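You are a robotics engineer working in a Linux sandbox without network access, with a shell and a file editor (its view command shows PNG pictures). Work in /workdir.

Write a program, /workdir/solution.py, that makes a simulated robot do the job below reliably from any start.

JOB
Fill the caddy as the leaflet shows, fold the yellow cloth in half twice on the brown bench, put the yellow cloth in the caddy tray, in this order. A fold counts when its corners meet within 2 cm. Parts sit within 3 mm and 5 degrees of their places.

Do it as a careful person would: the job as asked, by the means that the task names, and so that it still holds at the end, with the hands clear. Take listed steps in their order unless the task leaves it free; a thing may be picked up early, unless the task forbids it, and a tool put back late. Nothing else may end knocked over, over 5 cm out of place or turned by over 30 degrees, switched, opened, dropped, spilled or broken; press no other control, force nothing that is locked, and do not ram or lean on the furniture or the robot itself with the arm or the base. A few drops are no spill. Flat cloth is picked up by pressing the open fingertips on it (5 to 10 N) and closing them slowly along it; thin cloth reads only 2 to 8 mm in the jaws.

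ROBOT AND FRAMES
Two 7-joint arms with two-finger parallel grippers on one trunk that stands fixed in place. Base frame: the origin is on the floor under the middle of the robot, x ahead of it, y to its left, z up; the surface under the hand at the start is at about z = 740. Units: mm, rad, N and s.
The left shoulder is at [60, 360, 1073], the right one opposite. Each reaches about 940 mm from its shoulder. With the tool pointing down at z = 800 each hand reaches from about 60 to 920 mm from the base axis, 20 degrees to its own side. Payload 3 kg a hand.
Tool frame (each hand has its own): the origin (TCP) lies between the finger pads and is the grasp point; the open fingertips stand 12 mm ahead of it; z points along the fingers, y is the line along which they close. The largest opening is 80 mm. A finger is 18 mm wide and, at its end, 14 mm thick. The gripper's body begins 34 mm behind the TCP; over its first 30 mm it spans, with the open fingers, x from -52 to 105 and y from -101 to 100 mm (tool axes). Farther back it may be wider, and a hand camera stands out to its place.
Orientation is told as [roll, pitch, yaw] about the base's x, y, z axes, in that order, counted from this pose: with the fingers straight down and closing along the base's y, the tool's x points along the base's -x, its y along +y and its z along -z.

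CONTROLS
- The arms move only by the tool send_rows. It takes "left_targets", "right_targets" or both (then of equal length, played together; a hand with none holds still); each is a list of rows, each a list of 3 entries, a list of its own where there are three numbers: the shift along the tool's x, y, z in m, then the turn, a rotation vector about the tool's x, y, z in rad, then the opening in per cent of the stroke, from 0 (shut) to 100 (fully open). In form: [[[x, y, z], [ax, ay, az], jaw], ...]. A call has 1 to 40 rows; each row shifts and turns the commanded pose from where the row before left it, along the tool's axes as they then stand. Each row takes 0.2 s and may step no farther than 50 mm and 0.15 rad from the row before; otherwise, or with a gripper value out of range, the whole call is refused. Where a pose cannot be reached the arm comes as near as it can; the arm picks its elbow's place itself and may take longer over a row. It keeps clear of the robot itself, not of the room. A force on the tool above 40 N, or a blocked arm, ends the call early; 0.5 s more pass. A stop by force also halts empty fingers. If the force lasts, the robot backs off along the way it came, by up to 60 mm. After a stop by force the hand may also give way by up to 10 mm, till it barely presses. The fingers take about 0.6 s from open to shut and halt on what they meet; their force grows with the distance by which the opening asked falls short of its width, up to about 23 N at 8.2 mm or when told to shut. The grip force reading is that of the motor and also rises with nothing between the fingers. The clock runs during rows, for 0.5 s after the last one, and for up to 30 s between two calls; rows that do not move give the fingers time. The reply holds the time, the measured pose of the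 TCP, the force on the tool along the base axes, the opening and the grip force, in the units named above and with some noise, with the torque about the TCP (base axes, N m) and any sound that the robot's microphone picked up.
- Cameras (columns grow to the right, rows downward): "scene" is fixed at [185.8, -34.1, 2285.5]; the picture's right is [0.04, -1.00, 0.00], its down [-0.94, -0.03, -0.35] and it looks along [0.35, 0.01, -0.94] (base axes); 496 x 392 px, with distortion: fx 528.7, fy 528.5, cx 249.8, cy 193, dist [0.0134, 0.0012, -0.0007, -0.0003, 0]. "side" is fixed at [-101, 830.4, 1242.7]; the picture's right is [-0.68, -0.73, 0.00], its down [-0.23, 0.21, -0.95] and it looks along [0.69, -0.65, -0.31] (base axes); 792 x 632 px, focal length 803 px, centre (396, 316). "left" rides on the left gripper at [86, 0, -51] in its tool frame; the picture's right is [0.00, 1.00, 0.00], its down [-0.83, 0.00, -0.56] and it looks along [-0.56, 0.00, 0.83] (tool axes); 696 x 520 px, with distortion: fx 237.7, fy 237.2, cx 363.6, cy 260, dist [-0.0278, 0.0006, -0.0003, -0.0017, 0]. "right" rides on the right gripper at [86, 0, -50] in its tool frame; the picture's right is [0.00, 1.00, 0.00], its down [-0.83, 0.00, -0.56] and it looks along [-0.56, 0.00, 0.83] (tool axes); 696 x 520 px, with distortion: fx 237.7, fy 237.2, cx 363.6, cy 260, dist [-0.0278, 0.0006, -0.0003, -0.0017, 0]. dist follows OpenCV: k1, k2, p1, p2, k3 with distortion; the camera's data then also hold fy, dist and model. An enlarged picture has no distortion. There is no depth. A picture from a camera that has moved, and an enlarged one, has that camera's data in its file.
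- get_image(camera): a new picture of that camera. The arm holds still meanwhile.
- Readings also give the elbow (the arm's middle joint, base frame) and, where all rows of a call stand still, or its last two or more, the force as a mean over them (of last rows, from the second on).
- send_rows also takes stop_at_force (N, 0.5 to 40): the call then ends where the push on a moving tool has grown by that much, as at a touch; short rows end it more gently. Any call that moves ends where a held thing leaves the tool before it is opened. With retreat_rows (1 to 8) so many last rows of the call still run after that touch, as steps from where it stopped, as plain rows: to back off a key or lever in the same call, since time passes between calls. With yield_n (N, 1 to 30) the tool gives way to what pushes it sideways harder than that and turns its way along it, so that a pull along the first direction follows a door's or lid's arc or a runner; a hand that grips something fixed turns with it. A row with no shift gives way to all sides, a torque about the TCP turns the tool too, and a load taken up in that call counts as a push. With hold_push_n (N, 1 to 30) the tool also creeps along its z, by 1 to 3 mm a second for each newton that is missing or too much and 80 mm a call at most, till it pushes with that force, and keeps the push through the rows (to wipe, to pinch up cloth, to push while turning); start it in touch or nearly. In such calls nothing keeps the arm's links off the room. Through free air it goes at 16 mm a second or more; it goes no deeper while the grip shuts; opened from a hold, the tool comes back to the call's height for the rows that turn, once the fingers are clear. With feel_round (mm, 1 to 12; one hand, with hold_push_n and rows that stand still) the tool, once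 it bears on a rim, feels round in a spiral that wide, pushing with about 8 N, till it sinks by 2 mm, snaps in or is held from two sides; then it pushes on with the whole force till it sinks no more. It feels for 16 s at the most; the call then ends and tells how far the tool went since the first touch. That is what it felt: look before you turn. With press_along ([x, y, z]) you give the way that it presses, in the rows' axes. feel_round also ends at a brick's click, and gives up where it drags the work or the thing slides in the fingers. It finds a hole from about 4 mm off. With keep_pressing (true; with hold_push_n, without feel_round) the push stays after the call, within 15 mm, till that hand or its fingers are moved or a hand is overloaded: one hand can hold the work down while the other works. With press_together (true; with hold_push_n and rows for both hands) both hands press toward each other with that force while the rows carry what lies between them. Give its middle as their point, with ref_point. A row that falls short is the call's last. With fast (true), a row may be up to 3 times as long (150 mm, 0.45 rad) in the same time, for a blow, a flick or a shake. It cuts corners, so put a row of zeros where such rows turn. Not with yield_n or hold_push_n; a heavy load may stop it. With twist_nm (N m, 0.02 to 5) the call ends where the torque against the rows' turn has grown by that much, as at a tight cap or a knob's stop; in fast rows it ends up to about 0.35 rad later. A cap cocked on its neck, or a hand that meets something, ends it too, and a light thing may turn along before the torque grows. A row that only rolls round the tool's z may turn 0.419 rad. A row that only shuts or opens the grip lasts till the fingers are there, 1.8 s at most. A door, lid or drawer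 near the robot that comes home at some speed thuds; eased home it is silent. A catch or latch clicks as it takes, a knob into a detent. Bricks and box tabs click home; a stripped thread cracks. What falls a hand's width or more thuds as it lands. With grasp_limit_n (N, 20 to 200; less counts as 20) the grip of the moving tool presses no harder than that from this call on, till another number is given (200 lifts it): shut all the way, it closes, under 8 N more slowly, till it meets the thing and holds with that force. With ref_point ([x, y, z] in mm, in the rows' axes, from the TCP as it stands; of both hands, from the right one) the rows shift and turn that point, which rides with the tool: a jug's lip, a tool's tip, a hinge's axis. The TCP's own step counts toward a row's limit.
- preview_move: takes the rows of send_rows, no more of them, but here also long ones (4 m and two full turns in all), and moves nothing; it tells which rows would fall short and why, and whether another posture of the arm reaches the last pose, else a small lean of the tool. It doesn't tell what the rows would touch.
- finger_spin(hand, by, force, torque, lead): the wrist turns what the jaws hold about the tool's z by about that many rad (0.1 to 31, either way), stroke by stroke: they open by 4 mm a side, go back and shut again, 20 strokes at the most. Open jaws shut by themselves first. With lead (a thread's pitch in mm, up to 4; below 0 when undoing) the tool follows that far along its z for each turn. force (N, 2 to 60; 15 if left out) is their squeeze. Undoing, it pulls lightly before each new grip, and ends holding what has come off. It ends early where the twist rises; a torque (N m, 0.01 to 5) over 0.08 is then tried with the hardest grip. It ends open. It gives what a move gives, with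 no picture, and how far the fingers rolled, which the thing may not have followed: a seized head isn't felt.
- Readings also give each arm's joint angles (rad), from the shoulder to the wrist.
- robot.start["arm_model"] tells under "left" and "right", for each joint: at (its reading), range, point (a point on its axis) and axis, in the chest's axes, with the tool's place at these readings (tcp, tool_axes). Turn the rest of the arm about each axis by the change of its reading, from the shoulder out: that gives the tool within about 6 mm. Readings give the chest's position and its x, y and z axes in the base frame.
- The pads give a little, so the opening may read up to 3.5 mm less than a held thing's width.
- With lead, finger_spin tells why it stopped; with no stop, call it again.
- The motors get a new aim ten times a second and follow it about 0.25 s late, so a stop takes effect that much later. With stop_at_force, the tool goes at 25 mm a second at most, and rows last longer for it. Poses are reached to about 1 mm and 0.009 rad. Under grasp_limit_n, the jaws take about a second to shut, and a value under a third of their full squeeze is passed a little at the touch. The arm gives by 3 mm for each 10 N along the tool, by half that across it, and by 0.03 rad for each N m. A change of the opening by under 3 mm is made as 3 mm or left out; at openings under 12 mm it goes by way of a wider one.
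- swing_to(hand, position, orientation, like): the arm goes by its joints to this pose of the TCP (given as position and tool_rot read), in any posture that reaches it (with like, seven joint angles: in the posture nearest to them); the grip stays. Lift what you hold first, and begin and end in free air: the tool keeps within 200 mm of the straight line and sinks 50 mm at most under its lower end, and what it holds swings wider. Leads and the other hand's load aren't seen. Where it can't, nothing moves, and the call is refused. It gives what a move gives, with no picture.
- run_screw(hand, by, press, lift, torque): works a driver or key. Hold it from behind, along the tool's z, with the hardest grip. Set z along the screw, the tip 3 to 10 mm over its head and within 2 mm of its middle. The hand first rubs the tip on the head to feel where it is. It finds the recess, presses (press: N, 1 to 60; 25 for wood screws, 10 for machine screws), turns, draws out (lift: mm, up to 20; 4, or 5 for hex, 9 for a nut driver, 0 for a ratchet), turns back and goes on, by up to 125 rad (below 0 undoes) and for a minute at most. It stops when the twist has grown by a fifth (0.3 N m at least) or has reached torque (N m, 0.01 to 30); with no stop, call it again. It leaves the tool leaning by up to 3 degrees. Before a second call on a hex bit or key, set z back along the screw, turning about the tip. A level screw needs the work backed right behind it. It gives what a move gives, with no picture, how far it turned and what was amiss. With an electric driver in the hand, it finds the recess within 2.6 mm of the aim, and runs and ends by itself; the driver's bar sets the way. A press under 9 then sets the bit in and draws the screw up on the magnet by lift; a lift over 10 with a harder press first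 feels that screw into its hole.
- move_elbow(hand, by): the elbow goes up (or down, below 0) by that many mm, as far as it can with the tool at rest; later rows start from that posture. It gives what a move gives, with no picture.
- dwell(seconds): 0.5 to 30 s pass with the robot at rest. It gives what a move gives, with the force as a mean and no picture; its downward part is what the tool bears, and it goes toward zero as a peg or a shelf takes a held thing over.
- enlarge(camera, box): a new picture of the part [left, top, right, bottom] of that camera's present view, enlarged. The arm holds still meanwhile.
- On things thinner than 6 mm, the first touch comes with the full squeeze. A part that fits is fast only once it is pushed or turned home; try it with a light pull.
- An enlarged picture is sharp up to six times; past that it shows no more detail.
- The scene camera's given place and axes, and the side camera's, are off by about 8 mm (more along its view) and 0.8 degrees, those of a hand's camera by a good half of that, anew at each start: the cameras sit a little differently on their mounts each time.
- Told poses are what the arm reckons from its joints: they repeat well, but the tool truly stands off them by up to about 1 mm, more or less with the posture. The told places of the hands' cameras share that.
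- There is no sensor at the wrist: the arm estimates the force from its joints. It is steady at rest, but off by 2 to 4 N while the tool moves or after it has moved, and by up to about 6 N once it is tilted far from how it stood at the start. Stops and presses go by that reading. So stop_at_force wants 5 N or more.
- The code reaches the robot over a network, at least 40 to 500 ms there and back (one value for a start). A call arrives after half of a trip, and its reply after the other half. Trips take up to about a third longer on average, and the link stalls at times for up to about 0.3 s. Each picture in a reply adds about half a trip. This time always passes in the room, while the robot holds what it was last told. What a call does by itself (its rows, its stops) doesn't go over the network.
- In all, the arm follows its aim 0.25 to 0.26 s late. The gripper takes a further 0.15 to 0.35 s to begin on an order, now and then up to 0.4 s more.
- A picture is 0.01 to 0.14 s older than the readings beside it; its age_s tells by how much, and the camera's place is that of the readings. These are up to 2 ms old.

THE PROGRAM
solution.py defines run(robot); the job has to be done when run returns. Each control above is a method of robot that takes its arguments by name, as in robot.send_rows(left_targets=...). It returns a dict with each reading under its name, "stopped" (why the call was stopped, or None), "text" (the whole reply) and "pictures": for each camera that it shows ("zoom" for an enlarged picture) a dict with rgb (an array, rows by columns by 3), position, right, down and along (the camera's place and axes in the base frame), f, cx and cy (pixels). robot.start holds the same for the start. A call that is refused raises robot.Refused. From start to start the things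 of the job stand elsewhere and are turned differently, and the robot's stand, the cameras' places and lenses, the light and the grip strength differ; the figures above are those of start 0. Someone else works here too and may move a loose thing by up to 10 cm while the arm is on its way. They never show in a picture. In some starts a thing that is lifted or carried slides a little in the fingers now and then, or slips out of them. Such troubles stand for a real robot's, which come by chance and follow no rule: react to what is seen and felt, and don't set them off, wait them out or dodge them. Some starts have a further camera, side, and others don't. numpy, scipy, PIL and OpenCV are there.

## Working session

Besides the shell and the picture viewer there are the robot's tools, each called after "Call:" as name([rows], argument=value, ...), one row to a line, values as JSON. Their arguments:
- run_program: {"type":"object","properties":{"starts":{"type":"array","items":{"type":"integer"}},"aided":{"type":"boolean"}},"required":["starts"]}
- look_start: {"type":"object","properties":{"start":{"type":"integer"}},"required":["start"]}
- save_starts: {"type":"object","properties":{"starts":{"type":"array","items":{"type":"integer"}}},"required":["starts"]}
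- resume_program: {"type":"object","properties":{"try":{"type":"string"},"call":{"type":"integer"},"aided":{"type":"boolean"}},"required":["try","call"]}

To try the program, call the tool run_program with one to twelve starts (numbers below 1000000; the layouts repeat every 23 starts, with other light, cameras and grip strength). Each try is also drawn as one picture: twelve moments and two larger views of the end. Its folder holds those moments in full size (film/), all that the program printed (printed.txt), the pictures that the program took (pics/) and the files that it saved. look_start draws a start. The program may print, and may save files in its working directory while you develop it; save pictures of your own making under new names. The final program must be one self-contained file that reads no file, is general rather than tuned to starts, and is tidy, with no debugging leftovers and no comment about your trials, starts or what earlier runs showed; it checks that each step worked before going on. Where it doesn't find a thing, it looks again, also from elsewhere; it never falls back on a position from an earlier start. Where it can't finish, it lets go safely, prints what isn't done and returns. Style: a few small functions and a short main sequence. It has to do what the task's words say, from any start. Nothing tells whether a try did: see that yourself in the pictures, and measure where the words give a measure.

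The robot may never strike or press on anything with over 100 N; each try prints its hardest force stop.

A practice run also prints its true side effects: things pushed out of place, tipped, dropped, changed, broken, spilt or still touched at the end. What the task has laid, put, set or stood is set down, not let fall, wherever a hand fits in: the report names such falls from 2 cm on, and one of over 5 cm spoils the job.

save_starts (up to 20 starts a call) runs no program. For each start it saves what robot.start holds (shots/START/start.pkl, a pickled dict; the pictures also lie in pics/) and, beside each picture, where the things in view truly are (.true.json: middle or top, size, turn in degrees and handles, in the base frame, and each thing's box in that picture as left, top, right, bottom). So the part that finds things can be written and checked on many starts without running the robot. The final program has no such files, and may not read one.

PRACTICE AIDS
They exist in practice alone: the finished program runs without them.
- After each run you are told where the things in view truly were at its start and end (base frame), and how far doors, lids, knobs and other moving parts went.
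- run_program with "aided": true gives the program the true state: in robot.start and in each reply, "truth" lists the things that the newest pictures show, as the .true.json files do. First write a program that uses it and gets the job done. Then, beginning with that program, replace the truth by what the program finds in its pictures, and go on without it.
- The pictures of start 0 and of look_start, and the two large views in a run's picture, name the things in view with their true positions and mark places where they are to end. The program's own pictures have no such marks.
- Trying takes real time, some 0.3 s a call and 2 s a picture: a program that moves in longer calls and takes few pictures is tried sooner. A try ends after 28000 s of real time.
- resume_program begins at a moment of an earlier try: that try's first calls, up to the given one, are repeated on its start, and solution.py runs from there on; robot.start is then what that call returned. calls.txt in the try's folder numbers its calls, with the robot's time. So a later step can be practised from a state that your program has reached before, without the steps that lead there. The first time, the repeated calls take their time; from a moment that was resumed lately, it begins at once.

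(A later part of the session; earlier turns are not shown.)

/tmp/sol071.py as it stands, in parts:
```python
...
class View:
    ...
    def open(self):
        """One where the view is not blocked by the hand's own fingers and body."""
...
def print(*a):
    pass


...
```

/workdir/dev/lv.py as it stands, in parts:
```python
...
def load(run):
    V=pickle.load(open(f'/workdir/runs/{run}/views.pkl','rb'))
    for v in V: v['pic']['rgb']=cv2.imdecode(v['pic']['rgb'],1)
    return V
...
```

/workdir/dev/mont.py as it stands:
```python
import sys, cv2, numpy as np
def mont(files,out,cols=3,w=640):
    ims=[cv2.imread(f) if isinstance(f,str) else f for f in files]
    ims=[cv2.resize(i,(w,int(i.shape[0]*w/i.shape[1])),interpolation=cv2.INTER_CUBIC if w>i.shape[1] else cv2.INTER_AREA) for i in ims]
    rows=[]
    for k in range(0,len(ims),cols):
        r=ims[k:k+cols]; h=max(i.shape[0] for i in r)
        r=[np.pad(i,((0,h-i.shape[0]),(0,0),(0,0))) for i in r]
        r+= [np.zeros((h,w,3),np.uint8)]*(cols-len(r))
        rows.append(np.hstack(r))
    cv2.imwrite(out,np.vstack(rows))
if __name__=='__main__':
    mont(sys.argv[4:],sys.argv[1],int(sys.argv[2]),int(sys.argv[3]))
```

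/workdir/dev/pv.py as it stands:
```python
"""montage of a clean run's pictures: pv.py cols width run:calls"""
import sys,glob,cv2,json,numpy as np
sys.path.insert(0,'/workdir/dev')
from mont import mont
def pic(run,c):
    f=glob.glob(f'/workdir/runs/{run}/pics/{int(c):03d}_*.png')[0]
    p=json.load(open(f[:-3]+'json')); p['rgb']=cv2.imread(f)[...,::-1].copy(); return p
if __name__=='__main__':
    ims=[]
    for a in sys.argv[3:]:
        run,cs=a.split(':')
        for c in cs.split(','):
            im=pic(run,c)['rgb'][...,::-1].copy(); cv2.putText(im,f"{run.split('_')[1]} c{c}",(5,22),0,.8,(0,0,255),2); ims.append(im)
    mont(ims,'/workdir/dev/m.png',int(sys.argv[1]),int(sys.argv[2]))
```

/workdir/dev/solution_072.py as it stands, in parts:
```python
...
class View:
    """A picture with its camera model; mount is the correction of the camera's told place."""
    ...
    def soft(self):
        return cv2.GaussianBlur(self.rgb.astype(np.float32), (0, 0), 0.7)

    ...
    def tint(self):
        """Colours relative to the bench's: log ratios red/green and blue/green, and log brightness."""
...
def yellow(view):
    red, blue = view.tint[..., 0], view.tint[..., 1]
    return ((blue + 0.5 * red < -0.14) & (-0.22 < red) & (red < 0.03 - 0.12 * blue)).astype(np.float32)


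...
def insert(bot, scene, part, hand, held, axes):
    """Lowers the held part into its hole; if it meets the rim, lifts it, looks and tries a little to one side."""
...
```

View /workdir/dev/m.png

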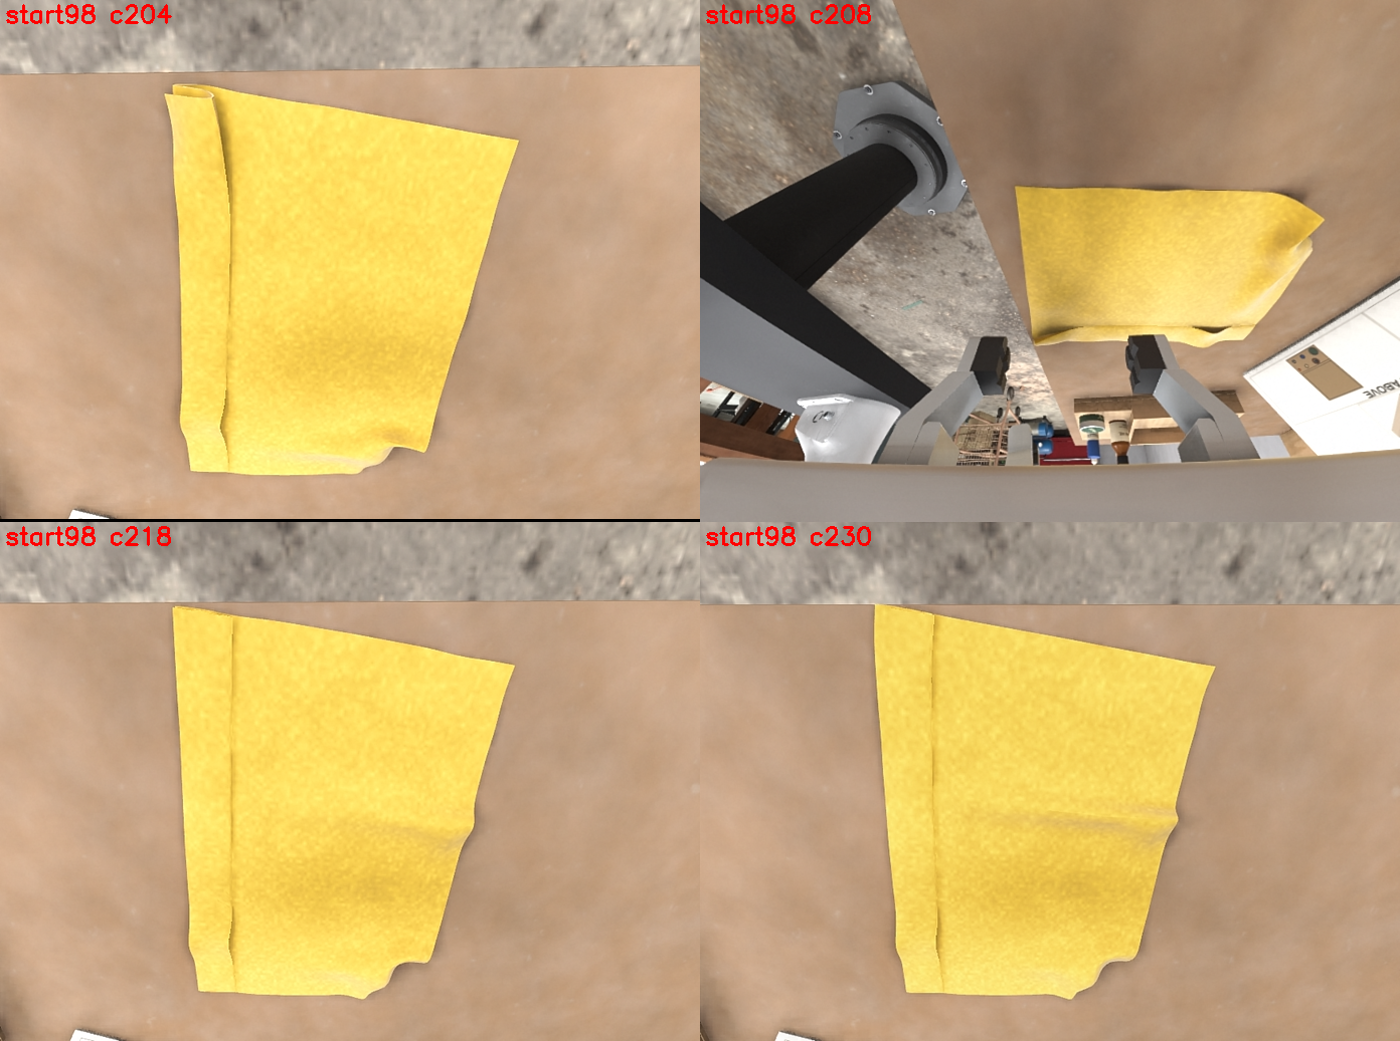

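```bash
cd /workdir; ls runs/072_start122/pics | grep png | sed -n '84,96p' | tr '\n' ' '; python dev/pv.py 3 520 072_start122:$(ls runs/072_start122/pics | grep png | sed -n '86,91p' | cut -c1-3 | paste -sd,); ls runs/072_start122/pics | grep png | sed -n '86,91p'; sed -n 264,267p runs/072_start122/calls.txt
```

```text
205_right.png 213_right.png 216_right.png 218_zoom.png 221_zoom.png 227_zoom.png 228_right.png 236_right.png 239_right.png 241_zoom.png 244_zoom.png 249_zoom.png 250_right.png 216_right.png
218_zoom.png
221_zoom.png
227_zoom.png
228_right.png
236_right.png
264 514.1 s get_image
265 514.7 s enlarge
266 518.6 s send_rows
267 518.9 s get_image
```

View /workdir/dev/m.png

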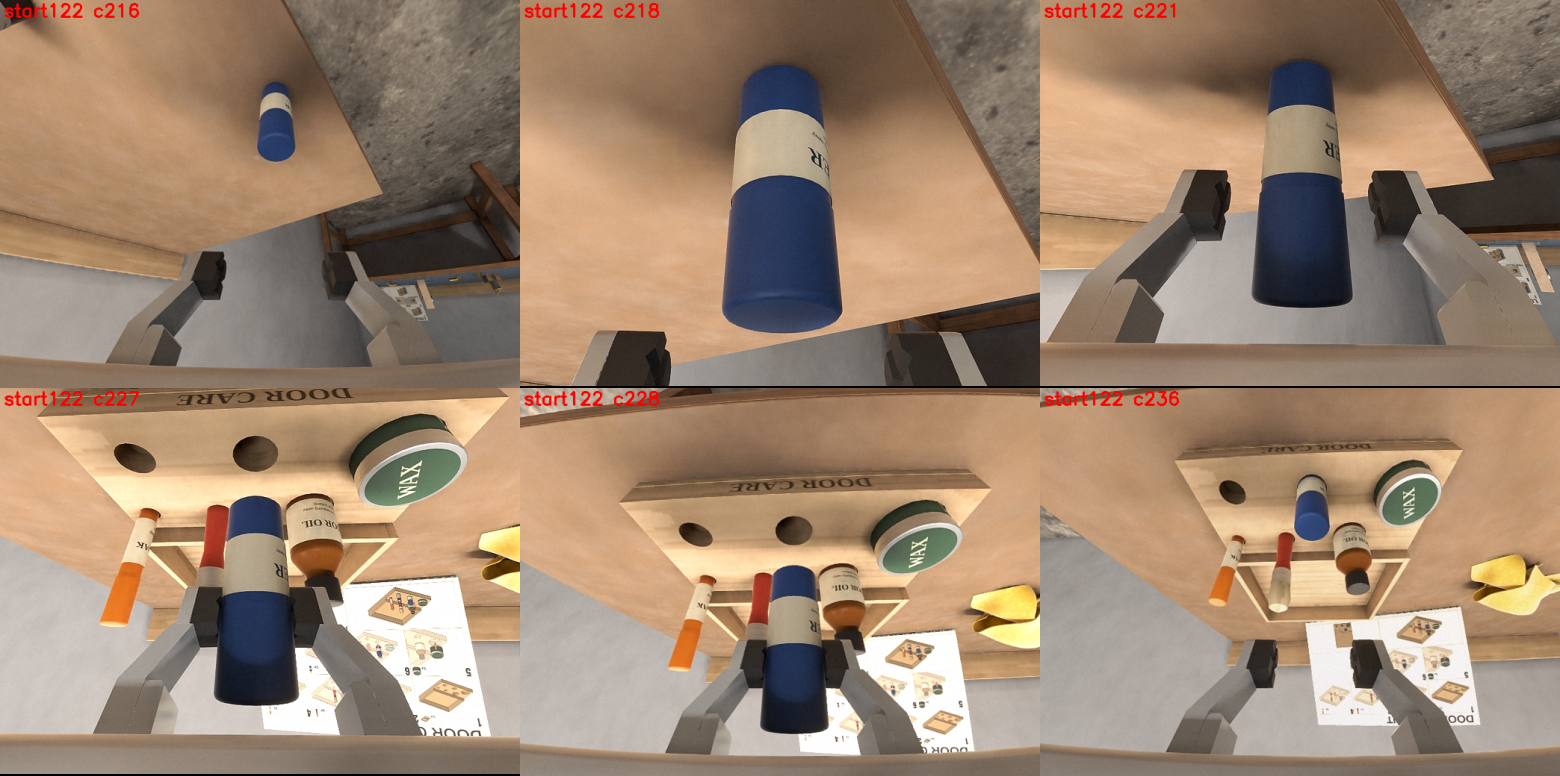

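```bash
cd /workdir; python dev/pv.py 3 520 072_start122:305,306,308,311,312,314
```

```text
(no output)
```

View /workdir/dev/m.png

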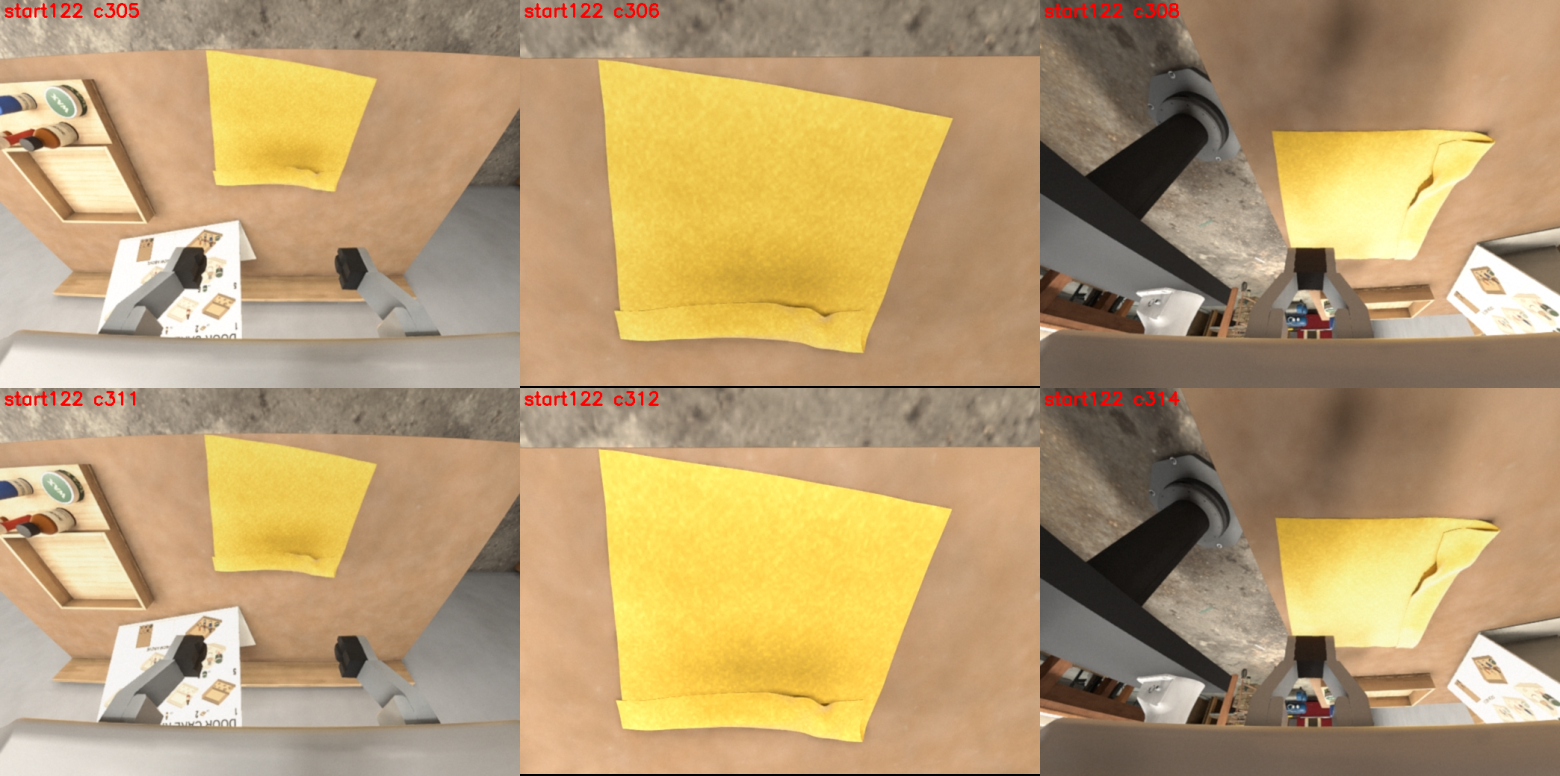

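```bash
cd /workdir; cp dev/solution_072.py /tmp/sol072.py; cat > dev/n1.py <<'EOF'
import sys,numpy as np,cv2,glob
sys.path.insert(0,'/tmp'); sys.path.insert(0,'/workdir/dev')
from sol072 import *
from pv import pic
from mont import mont
np.set_printoptions(suppress=True,precision=2)
ims=[]
for c in (308,314,312):
    p=pic('072_start122',c); 
    for k in ('position','right','down','along'): p[k]=np.array(p[k])
    v=View(p); m=yellow(v); im=p['rgb'][...,::-1].copy(); im[m>0]=(im[m>0]*0.5).astype(np.uint8); ims.append(im)
    if c<310:
        print({k:p[k] for k in p if k!='rgb'})
        for x,y in ((350,200),(380,260),(420,300),(450,320),(470,280),(520,300),(600,250),(400,100)): print((x,y),v.soft[y,x],v.tint[y,x],m[y,x])
mont(ims,'/workdir/dev/m.png',3,520)
EOF
python dev/n1.py
```

```text
{'position': array([619.1, 273.1, 928.5]), 'right': array([ 0.99, -0.14,  0.  ]), 'down': array([-0.1 , -0.71,  0.69]), 'along': array([-0.09, -0.69, -0.72]), 'f': 237.7, 'cx': 363.6, 'cy': 260.0, 'fy': 237.2, 'dist': [-0.0278, 0.0006, -0.0003, -0.0017, 0], 'model': 'radial', 'age_s': 0.033}
(350, 200) [228.45 183.72  68.91] [-0.01 -0.63 -0.15] 1.0
(380, 260) [254.67 240.08 135.26] [-0.16 -0.29  0.17] 1.0
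(420, 300) [254.43 250.79 173.12] [-0.2  -0.1   0.26] 1.0
(450, 320) [254.98 254.32 185.26] [-0.21 -0.05  0.28] 1.0
(470, 280) [254.57 252.07 175.35] [-0.2  -0.09  0.26] 1.0
(520, 300) [254.87 249.49 173.97] [-0.19 -0.09  0.26] 1.0
(600, 250) [211.85 166.15 123.79] [ 0.02 -0.02 -0.03] 0.0
(400, 100) [124.91  99.83  78.5 ] [-0.01  0.04 -0.49] 0.0
```

View /workdir/dev/m.png

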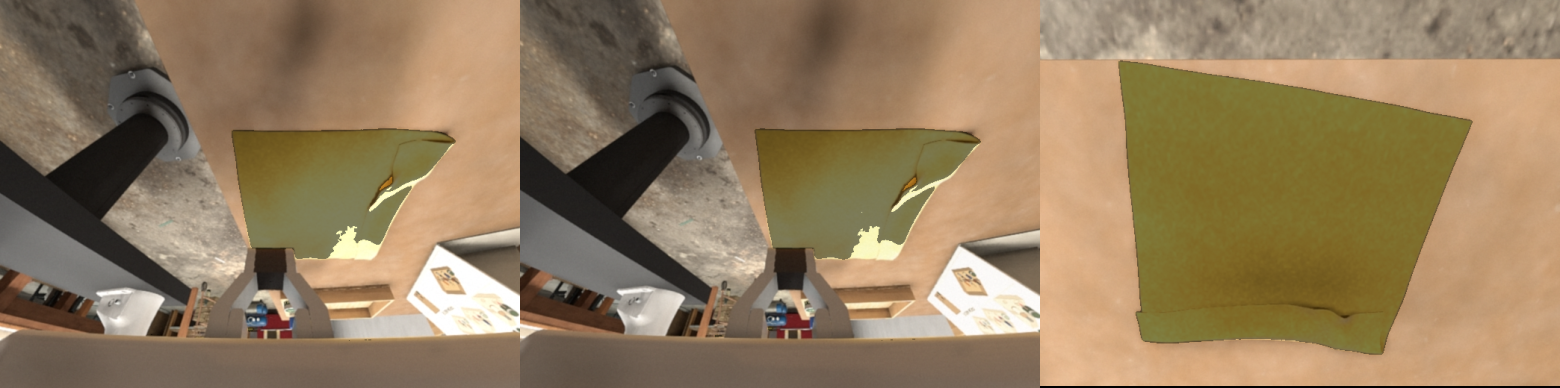

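```bash
cd /workdir; awk '{printf "%s:%s ", $1,substr($4,1,2)} ' runs/072_start122/calls.txt | tr ' ' '\n' | sed -n '330,560p' | grep -v ':se' | tr '\n' ' '; echo; ls runs/072_start122/pics | grep png | sed -n '125,185p' | sed 's/.png//' | tr '\n' ' '; grep -c preview runs/072_start122/calls.txt
```

```text
330:ge 331:en 333:ge 336:ge 337:en 339:ge 342:ge 343:en 345:ge 348:ge 349:en 351:ge 354:ge 355:en 356:pr 358:ge 371:ge 372:en 374:ge 377:ge 378:en 379:sw 380:sw 381:ge 382:pr 394:ge 395:en 396:sw 397:sw 398:ge 399:pr 411:ge 412:en 413:sw 414:sw 415:ge 416:pr 428:ge 429:en 430:sw 431:sw 432:ge 433:pr 445:ge 446:en 447:sw 448:sw 449:ge 450:pr 460:ge 461:ge 468:ge 469:en 471:ge 477:ge 478:en 480:ge 485:ge 486:en 487:sw 488:sw 489:ge 490:pr 500:ge 501:ge 508:ge 509:en 511:en 512:pr 514:ge 523:ge 524:en 525:pr 527:ge 540:sw 542:ge 543:en 544:pr 546:ge 559:ge 560:en 
363_left 364_zoom 366_left 369_left 370_zoom 373_left 376_left 377_zoom 379_left 382_left 383_zoom 385_left 389_left 390_zoom 392_left 395_left 396_zoom 398_left 401_left 402_zoom 405_left 419_left 420_zoom 422_left 426_left 427_zoom 430_right 444_left 445_zoom 448_right 461_left 462_zoom 466_right 479_left 480_zoom 483_right 497_left 498_zoom 501_right 513_left 514_right 521_left 522_zoom 524_left 530_left 531_zoom 533_left 539_left 540_zoom 543_right 554_left 555_right 563_left 564_zoom 566_zoom 569_left 578_left 579_zoom 582_left 598_left 599_zoom 56
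```

```bash
cd /workdir; python dev/pv.py 3 520 072_start122:420,427,430,445,462,480,498,522,564
```

```text
(no output)
```

View /workdir/dev/m.png

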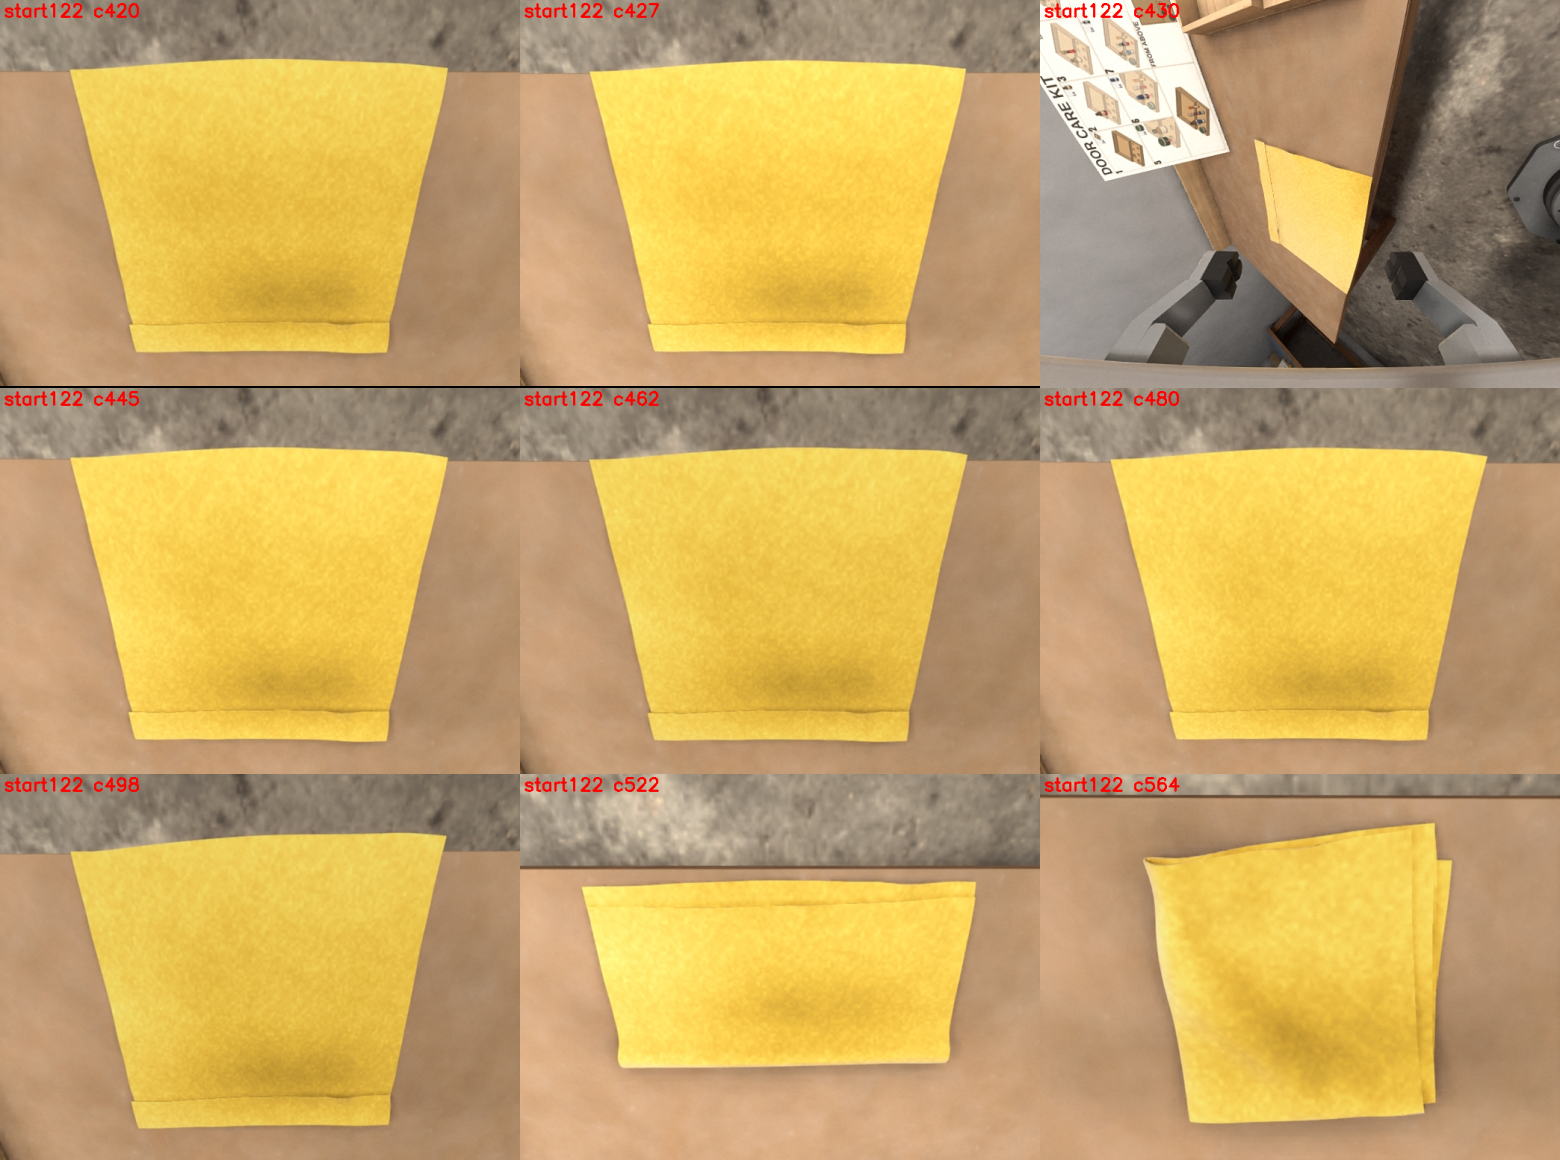

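```bash
cd /workdir/dev; python f2.py '06[3-9]*' 2>/dev/null | grep ' F1 ' | sed 's/under.*moved/ /' | cut -c1-130; cd ..; grep -h -B1 "STATE 0 slide_out 0" runs/069*/log.txt runs/071*/log.txt | grep STATE | sed 's/.*MISS [0-9]* //' | python -c "
import sys,numpy as np
for l in sys.stdin:
    c=np.array(eval(l)); c=c[np.argsort(c[:,0])[:2]]; print(c[:,0].tolist(),c[:,2].tolist(),end='; ')
"
```

```text
start47 F1 dep [10. 11.] z [730 731] 0.7 [2.0, 2.0]   (0,0) top-bot L (1,-1) R (3,0) 
start48 F1 dep [13. 12.] z [734 732] 0.7 [1.9, 1.9]   (0,0) top-bot L (-2,-5) R (-1,0) 
start49 F1 dep [12. 10.] z [737 735] 0.7 [2.0, 2.0]   (1,0) top-bot L (-4,-4) R (4,-4) TROUBLE
start49 F1 dep [11. 10.] z [733 733] 0.7 [2.0, 2.0]   (0,0) top-bot L (-6,-4) R (5,-5) TROUBLE
start49 F1 dep [10. 10.] z [738 731] 0.7 [2.0, 2.0]   (1,0) top-bot L (-7,-8) R (3,-6) TROUBLE
start50 F1 dep [13. 13.] z [736 736] 0.7 [2.0, 2.0]   (0,0) top-bot L (2,-6) R (9,-3) TROUBLE
start50 F1 dep [13. 11.] z [735 731] 0.7 [1.7, 2.0]   (0,0) top-bot L (2,-3) R (8,-2) TROUBLE
start50 F1 dep [11. 11.] z [738 735] 0.7 [1.7, 2.0]   (0,0) top-bot L (3,-2) R (7,-3) TROUBLE
start56 F1 dep [13. 13.] z [753 734] 0.7 [1.9, 1.9]   (1,0) top-bot L (1,0) R (0,-2) 
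start56 F1 dep [12. 14.] z [735 736] 0.7 [1.9, 2.2]   (2,1) top-bot L (-2,4) R (2,1) 
start57 F1 dep [11. 13.] z [735 739] 0.7 [1.8, 1.8]   (-2,2) top-bot L (3,-1) R (19,-4) 
start57 F1 dep [10. 12.] z [736 737] 0.7 [1.8, 2.0]   (-1,1) top-bot L (4,-1) R (12,-2) 
start57 F1 dep [10. 12.] z [735 735] 0.7 [1.8, 2.0]   (-1,0) top-bot L (3,-1) R (9,-3) 
start58 F1 dep [15. 13.] z [738 739] 0.7 [2.1, 2.0]   (-4,1) top-bot L (3,-3) R (1,0) 
start59 F1 dep [14. 11.] z [737 731] 0.7 [1.9, 2.2]   (0,0) top-bot L (4,-3) R (5,-2) 
start59 F1 dep [13. 11.] z [735 735] 0.7 [1.9, 1.9]   (-1,1) top-bot L (4,-7) R (18,-3) 
start61 F1 dep [13. 14.] z [742 737] 0.7 [1.9, 1.9]   (0,0) top-bot L (0,-1) R (6,-1) 
start64 F1 dep [11. 12.] z [734 739] 0.7 [1.9, 1.9]   (0,0) top-bot L (0,-7) R (4,-2) TROUBLE
start64 F1 dep [10. 13.] z [745 739] 0.7 [1.9, 1.9]   (0,0) top-bot L (4,-2) R (3,-2) TROUBLE
start64 F1 dep [13. 13.] z [738 736] 0.7 [1.9, 1.9]   (1,0) top-bot L (-1,-3) R (2,-1) TROUBLE
start65 F1 dep [15. 12.] z [743 734] 0.7 [2.0, 2.0]   (0,0) top-bot L (1,-4) R (4,0) 
start66 F1 dep [12. 12.] z [740 733] 0.7 [1.8, 1.8]   (1,0) top-bot L (3,-1) R (3,-2) TROUBLE
start66 F1 dep [13. 13.] z [734 735] 0.7 [1.8, 2.1]   (2,-1) top-bot L (1,-2) R (6,-2) TROUBLE
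start66 F1 dep [13. 13.] z [736 737] 0.7 [1.8, 2.1]   (3,-1) top-bot L (1,1) R (2,0) TROUBLE
start66 F1 dep [12. 12.] z [737 734] 0.7 [1.8, 2.1]   (3,0) top-bot L (0,1) R (2,0) TROUBLE
_start1 F1 dep [ 9. 19.] z [730 742] 0.7 [2.0, 2.5]   (0,0) top-bot L (1,-1) R (2,1) 
start70 F1 dep [12. 13.] z [740 728] 0.7 [2.1, 2.5]   (2,0) top-bot L (1,0) R (-1,1) 
start71 F1 dep [12. 10.] z [735 732] 0.7 [1.9, 2.2]   (2,0) top-bot L (0,1) R (-1,4) 
start73 F1 dep [13. 12.] z [735 734] 0.7 [2.1, 2.1]   (0,0) top-bot L (1,-3) R (-2,0) 
start73 F1 dep [14.  7.] z [729 741] 0.7 [2.3, 2.1]   (-6,2) top-bot L (5,-3) R (-1,3) 
start76 F1 dep [12. 12.] z [738 732] 0.7 [1.8, 2.3]   (1,1) top-bot L (-7,-2) R (3,0) 
start76 F1 dep [11.  9.] z [739 729] 0.7 [1.8, 2.1]   (0,0) top-bot L (2,-1) R (2,1) 
start77 F1 dep [13. 12.] z [739 732] 0.7 [1.8, 3.2]   (1,0) top-bot L (5,2) R (-1,1) 
start79 F1 dep [12.  7.] z [731 726] 0.7 [3.1, 2.6]   (0,-2) top-bot L (-1,-3) R (6,9) 
start87 F1 dep [11. 13.] z [731 740] 0.7 [3.3, 2.6]   (-1,0) top-bot L (3,4) R (-2,3) 
start80 F1 dep [12. 13.] z [737 736] 0.7 [2.3, 2.4]   (0,0) top-bot L (2,-6) R (2,0) 
start82 F1 dep [10. 12.] z [734 735] 0.7 [1.9, 1.9]   (0,1) top-bot L (2,-9) R (6,1) 
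start82 F1 dep [10. 11.] z [735 731] 0.7 [1.9, 2.2]   (4,0) top-bot L (0,-2) R (10,-1) 
start83 F1 dep [13. 10.] z [735 733] 0.7 [1.8, 2.3]   (1,0) top-bot L (1,-3) R (5,-1) 
start84 F1 dep [12. 12.] z [735 735] 0.7 [2.0, 2.0]   (0,1) top-bot L (-1,-1) R (7,-3) 
start84 F1 dep [13. 10.] z [744 737] 0.7 [2.0, 2.0]   (0,0) top-bot L (6,-3) R (7,2) 
start84 F1 dep [11. 12.] z [742 737] 0.7 [2.0, 2.0]   (0,0) top-bot L (8,-7) R (10,-1) 
start85 F1 dep [12.  6.] z [737 727] 0.7 [1.9, 1.9]   (0,0) top-bot L (0,-6) R (11,-3) 
start85 F1 dep [10. 12.] z [734 737] 0.7 [1.9, 1.9]   (0,0) top-bot L (5,-5) R (7,-1) 
start86 F1 dep [13. 12.] z [741 736] 0.7 [1.8, 2.0]   (0,0) top-bot L (8,2) R (3,4) 
start88 F1 dep [12. 10.] z [741 739] 0.7 [1.9, 2.4]   (1,0) top-bot L (6,2) R (2,3) 
start89 F1 dep [11. 14.] z [739 740] 0.7 [2.0, 2.0]   (-1,0) top-bot L (9,2) R (8,3) 
start90 F1 dep [5. 6.] z [727 726] 0.7 [2.4, 2.8]   (-7,0) top-bot L (6,3) R (-9,4) 
start91 F1 dep [12. 10.] z [739 733] 0.7 [1.9, 1.9]   (0,0) top-bot L (4,-5) R (16,-3) 
start91 F1 dep [10.  7.] z [736 725] 0.7 [1.9, 2.9]   (3,0) top-bot L (-2,-3) R (7,-4) 
start92 F1 dep [13.  8.] z [739 745] 0.7 [2.0, 2.0]   (0,0) top-bot L (5,1) R (7,6) 
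[526, 567] [741, 741]; [541, 548] [741, 741]; [532, 536] [742, 741]; [535, 537] [741, 741]; [540, 542] [741, 741]; [533, 551] [743, 741]; [513, 515] [745, 741]; [542, 544] [741, 741]; [516, 540] [741, 741]; [523, 530] [745, 741]; [515, 583] [752, 741]; [516, 539] [747, 741]; [508, 520] [737, 741]; [519, 521] [741, 741]; [505, 557] [741, 741]; [488, 529] [726, 742]; [539, 554] [741, 746]; [532, 534] [741, 741]; [538, 538] [745, 741]; [519, 553] [741, 741]; [539, 540] [741, 743]; [517, 587] [742, 748]; [518, 519] [741, 746]; [532, 563] [741, 741]; [512, 537] [741, 742]; [513, 586] [740, 741]; [528, 572] [741, 747]; 
```

```bash
cd /workdir; for r in 123 121 125 120; do echo "== $r"; python - <<EOF
import glob
f=sorted(glob.glob('runs/072_start$r/pics/*_zoom.png'),key=lambda s:int(s.split('/')[-1].split('_')[0]))
import json
print([int(x.split('/')[-1].split('_')[0]) for x in f if abs(json.load(open(x[:-3]+'json'))['position'][2]-1131)<25])
EOF
done
```

```text
== 123
[240, 260, 282, 300, 310, 335, 340, 350, 355, 376, 394, 404, 428, 438, 450, 470, 489, 498, 522, 532, 540, 564, 574, 592, 610, 630, 643, 657, 676, 693, 711, 729, 746, 764, 784, 794, 817, 827, 835, 858, 868]
== 121
[209, 231, 246, 266, 285, 300, 319, 338, 347, 372, 381, 390, 414, 424]
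== 125
[218, 239, 257, 278, 297, 307, 332, 342, 351, 376, 387]
== 120
[280, 296, 315, 334, 348, 362, 380, 398, 408, 432, 442, 450, 474, 485]
```

```bash
cd /workdir; python dev/pv.py 7 270 072_start123:240,260,282,300,310,335,340,350,355,376,394,404,428,438,450,470,489,498,522,532,540,564,574,592,610,630,643,657,676,693,711,729,746,764,784,794,817,827,835,858,868
```

```text
(no output)
```

View /workdir/dev/m.png

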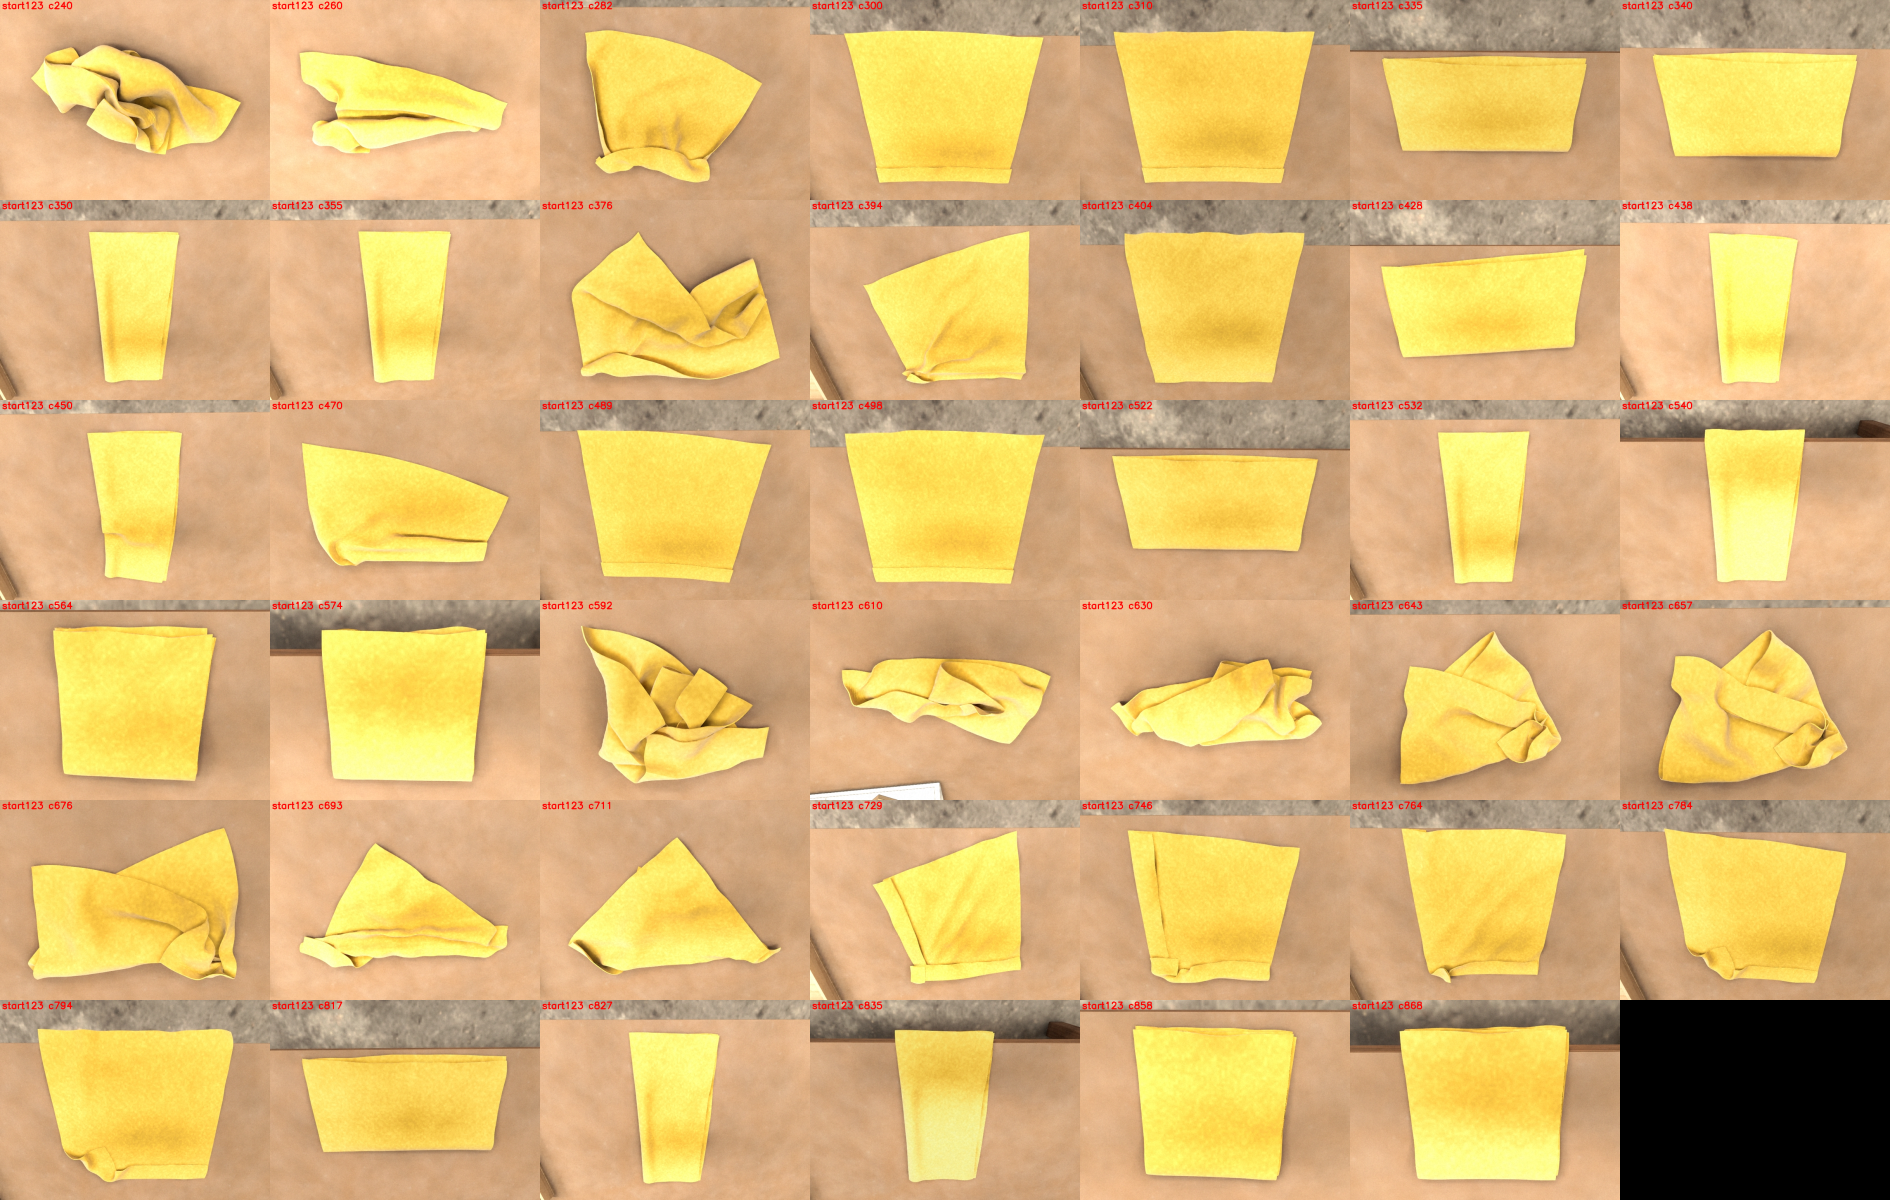

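```bash
cd /workdir; cat > dev/n1.py <<'EOF'
import sys,numpy as np,cv2,glob
sys.path.insert(0,'/tmp'); sys.path.insert(0,'/workdir/dev')
from sol072 import *
from pv import pic
from mont import mont
np.set_printoptions(suppress=True,precision=2)
def view(run,c):
    p=pic(run,c)
    for k in ('position','right','down','along'): p[k]=np.array(p[k])
    return View(p)
if __name__=='__main__':
  ims=[]
  for c in (337,350,352,355,438,540,574,835,868):
    try: v=view('072_start123',c)
    except IndexError: continue
    m=yellow(v); im=v.rgb[...,::-1].copy(); im[m>0]=(im[m>0]*0.5).astype(np.uint8); cv2.putText(im,str(c),(5,22),0,.8,(0,0,255),2); ims.append(im)
    for x,y in ((350,200),(350,400),(100,400)): print(c,(x,y),v.soft[y,x].round(),v.tint[y,x],m[y,x])
  mont(ims,'/workdir/dev/m.png',3,520)
EOF
python dev/n1.py
```

```text
337 (350, 200) [255. 233.  84.] [-0.13 -0.67 -0.02] 1.0
337 (350, 400) [220. 175. 130.] [ 0.   -0.01 -0.03] 0.0
337 (100, 400) [226. 170. 113.] [ 0.06 -0.11 -0.07] 0.0
350 (350, 200) [255. 248. 122.] [-0.2  -0.4   0.12] 1.0
350 (350, 400) [255. 229.  99.] [-0.12 -0.52  0.03] 1.0
350 (100, 400) [232. 185. 143.] [-0.    0.02  0.04] 0.0
352 (350, 200) [250. 226.  81.] [-0.12 -0.68 -0.03] 1.0
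352 (350, 400) [219. 174. 128.] [ 0.   -0.01 -0.02] 0.0
352 (100, 400) [218. 163. 110.] [ 0.06 -0.1  -0.08] 0.0
355 (350, 200) [254. 252. 120.] [-0.21 -0.43  0.09] 1.0
355 (350, 400) [255. 252. 123.] [-0.21 -0.41  0.1 ] 1.0
355 (100, 400) [238. 188. 143.] [0.   0.01 0.03] 0.0
438 (350, 200) [254. 255. 134.] [-0.22 -0.34  0.05] 0.0
438 (350, 400) [251. 245. 101.] [-0.2  -0.56 -0.05] 1.0
438 (100, 400) [253. 205. 154.] [-0.02  0.    0.02] 0.0
540 (350, 200) [253. 216.  81.] [-0.07 -0.64 -0.12] 1.0
540 (350, 400) [255. 255. 164.] [-0.22 -0.16  0.15] 1.0
540 (100, 400) [237. 185. 138.] [ 0.02 -0.02 -0.03] 0.0
574 (350, 200) [255. 217.  77.] [-0.07 -0.67 -0.15] 1.0
574 (350, 400) [255. 255. 150.] [-0.22 -0.23  0.1 ] 0.0
574 (100, 400) [245. 193. 146.] [ 0.    0.01 -0.01] 0.0
835 (350, 200) [235. 192.  70.] [-0.02 -0.65 -0.11] 1.0
835 (350, 400) [244. 237. 144.] [-0.19 -0.21  0.18] 1.0
835 (100, 400) [212. 169. 127.] [-0.   -0.01 -0.01] 0.0
868 (350, 200) [255. 211.  78.] [-0.04 -0.64 -0.11] 1.0
868 (350, 400) [255. 255. 137.] [-0.22 -0.32  0.12] 0.0
868 (100, 400) [233. 185. 143.] [-0.    0.02  0.  ] 0.0
```

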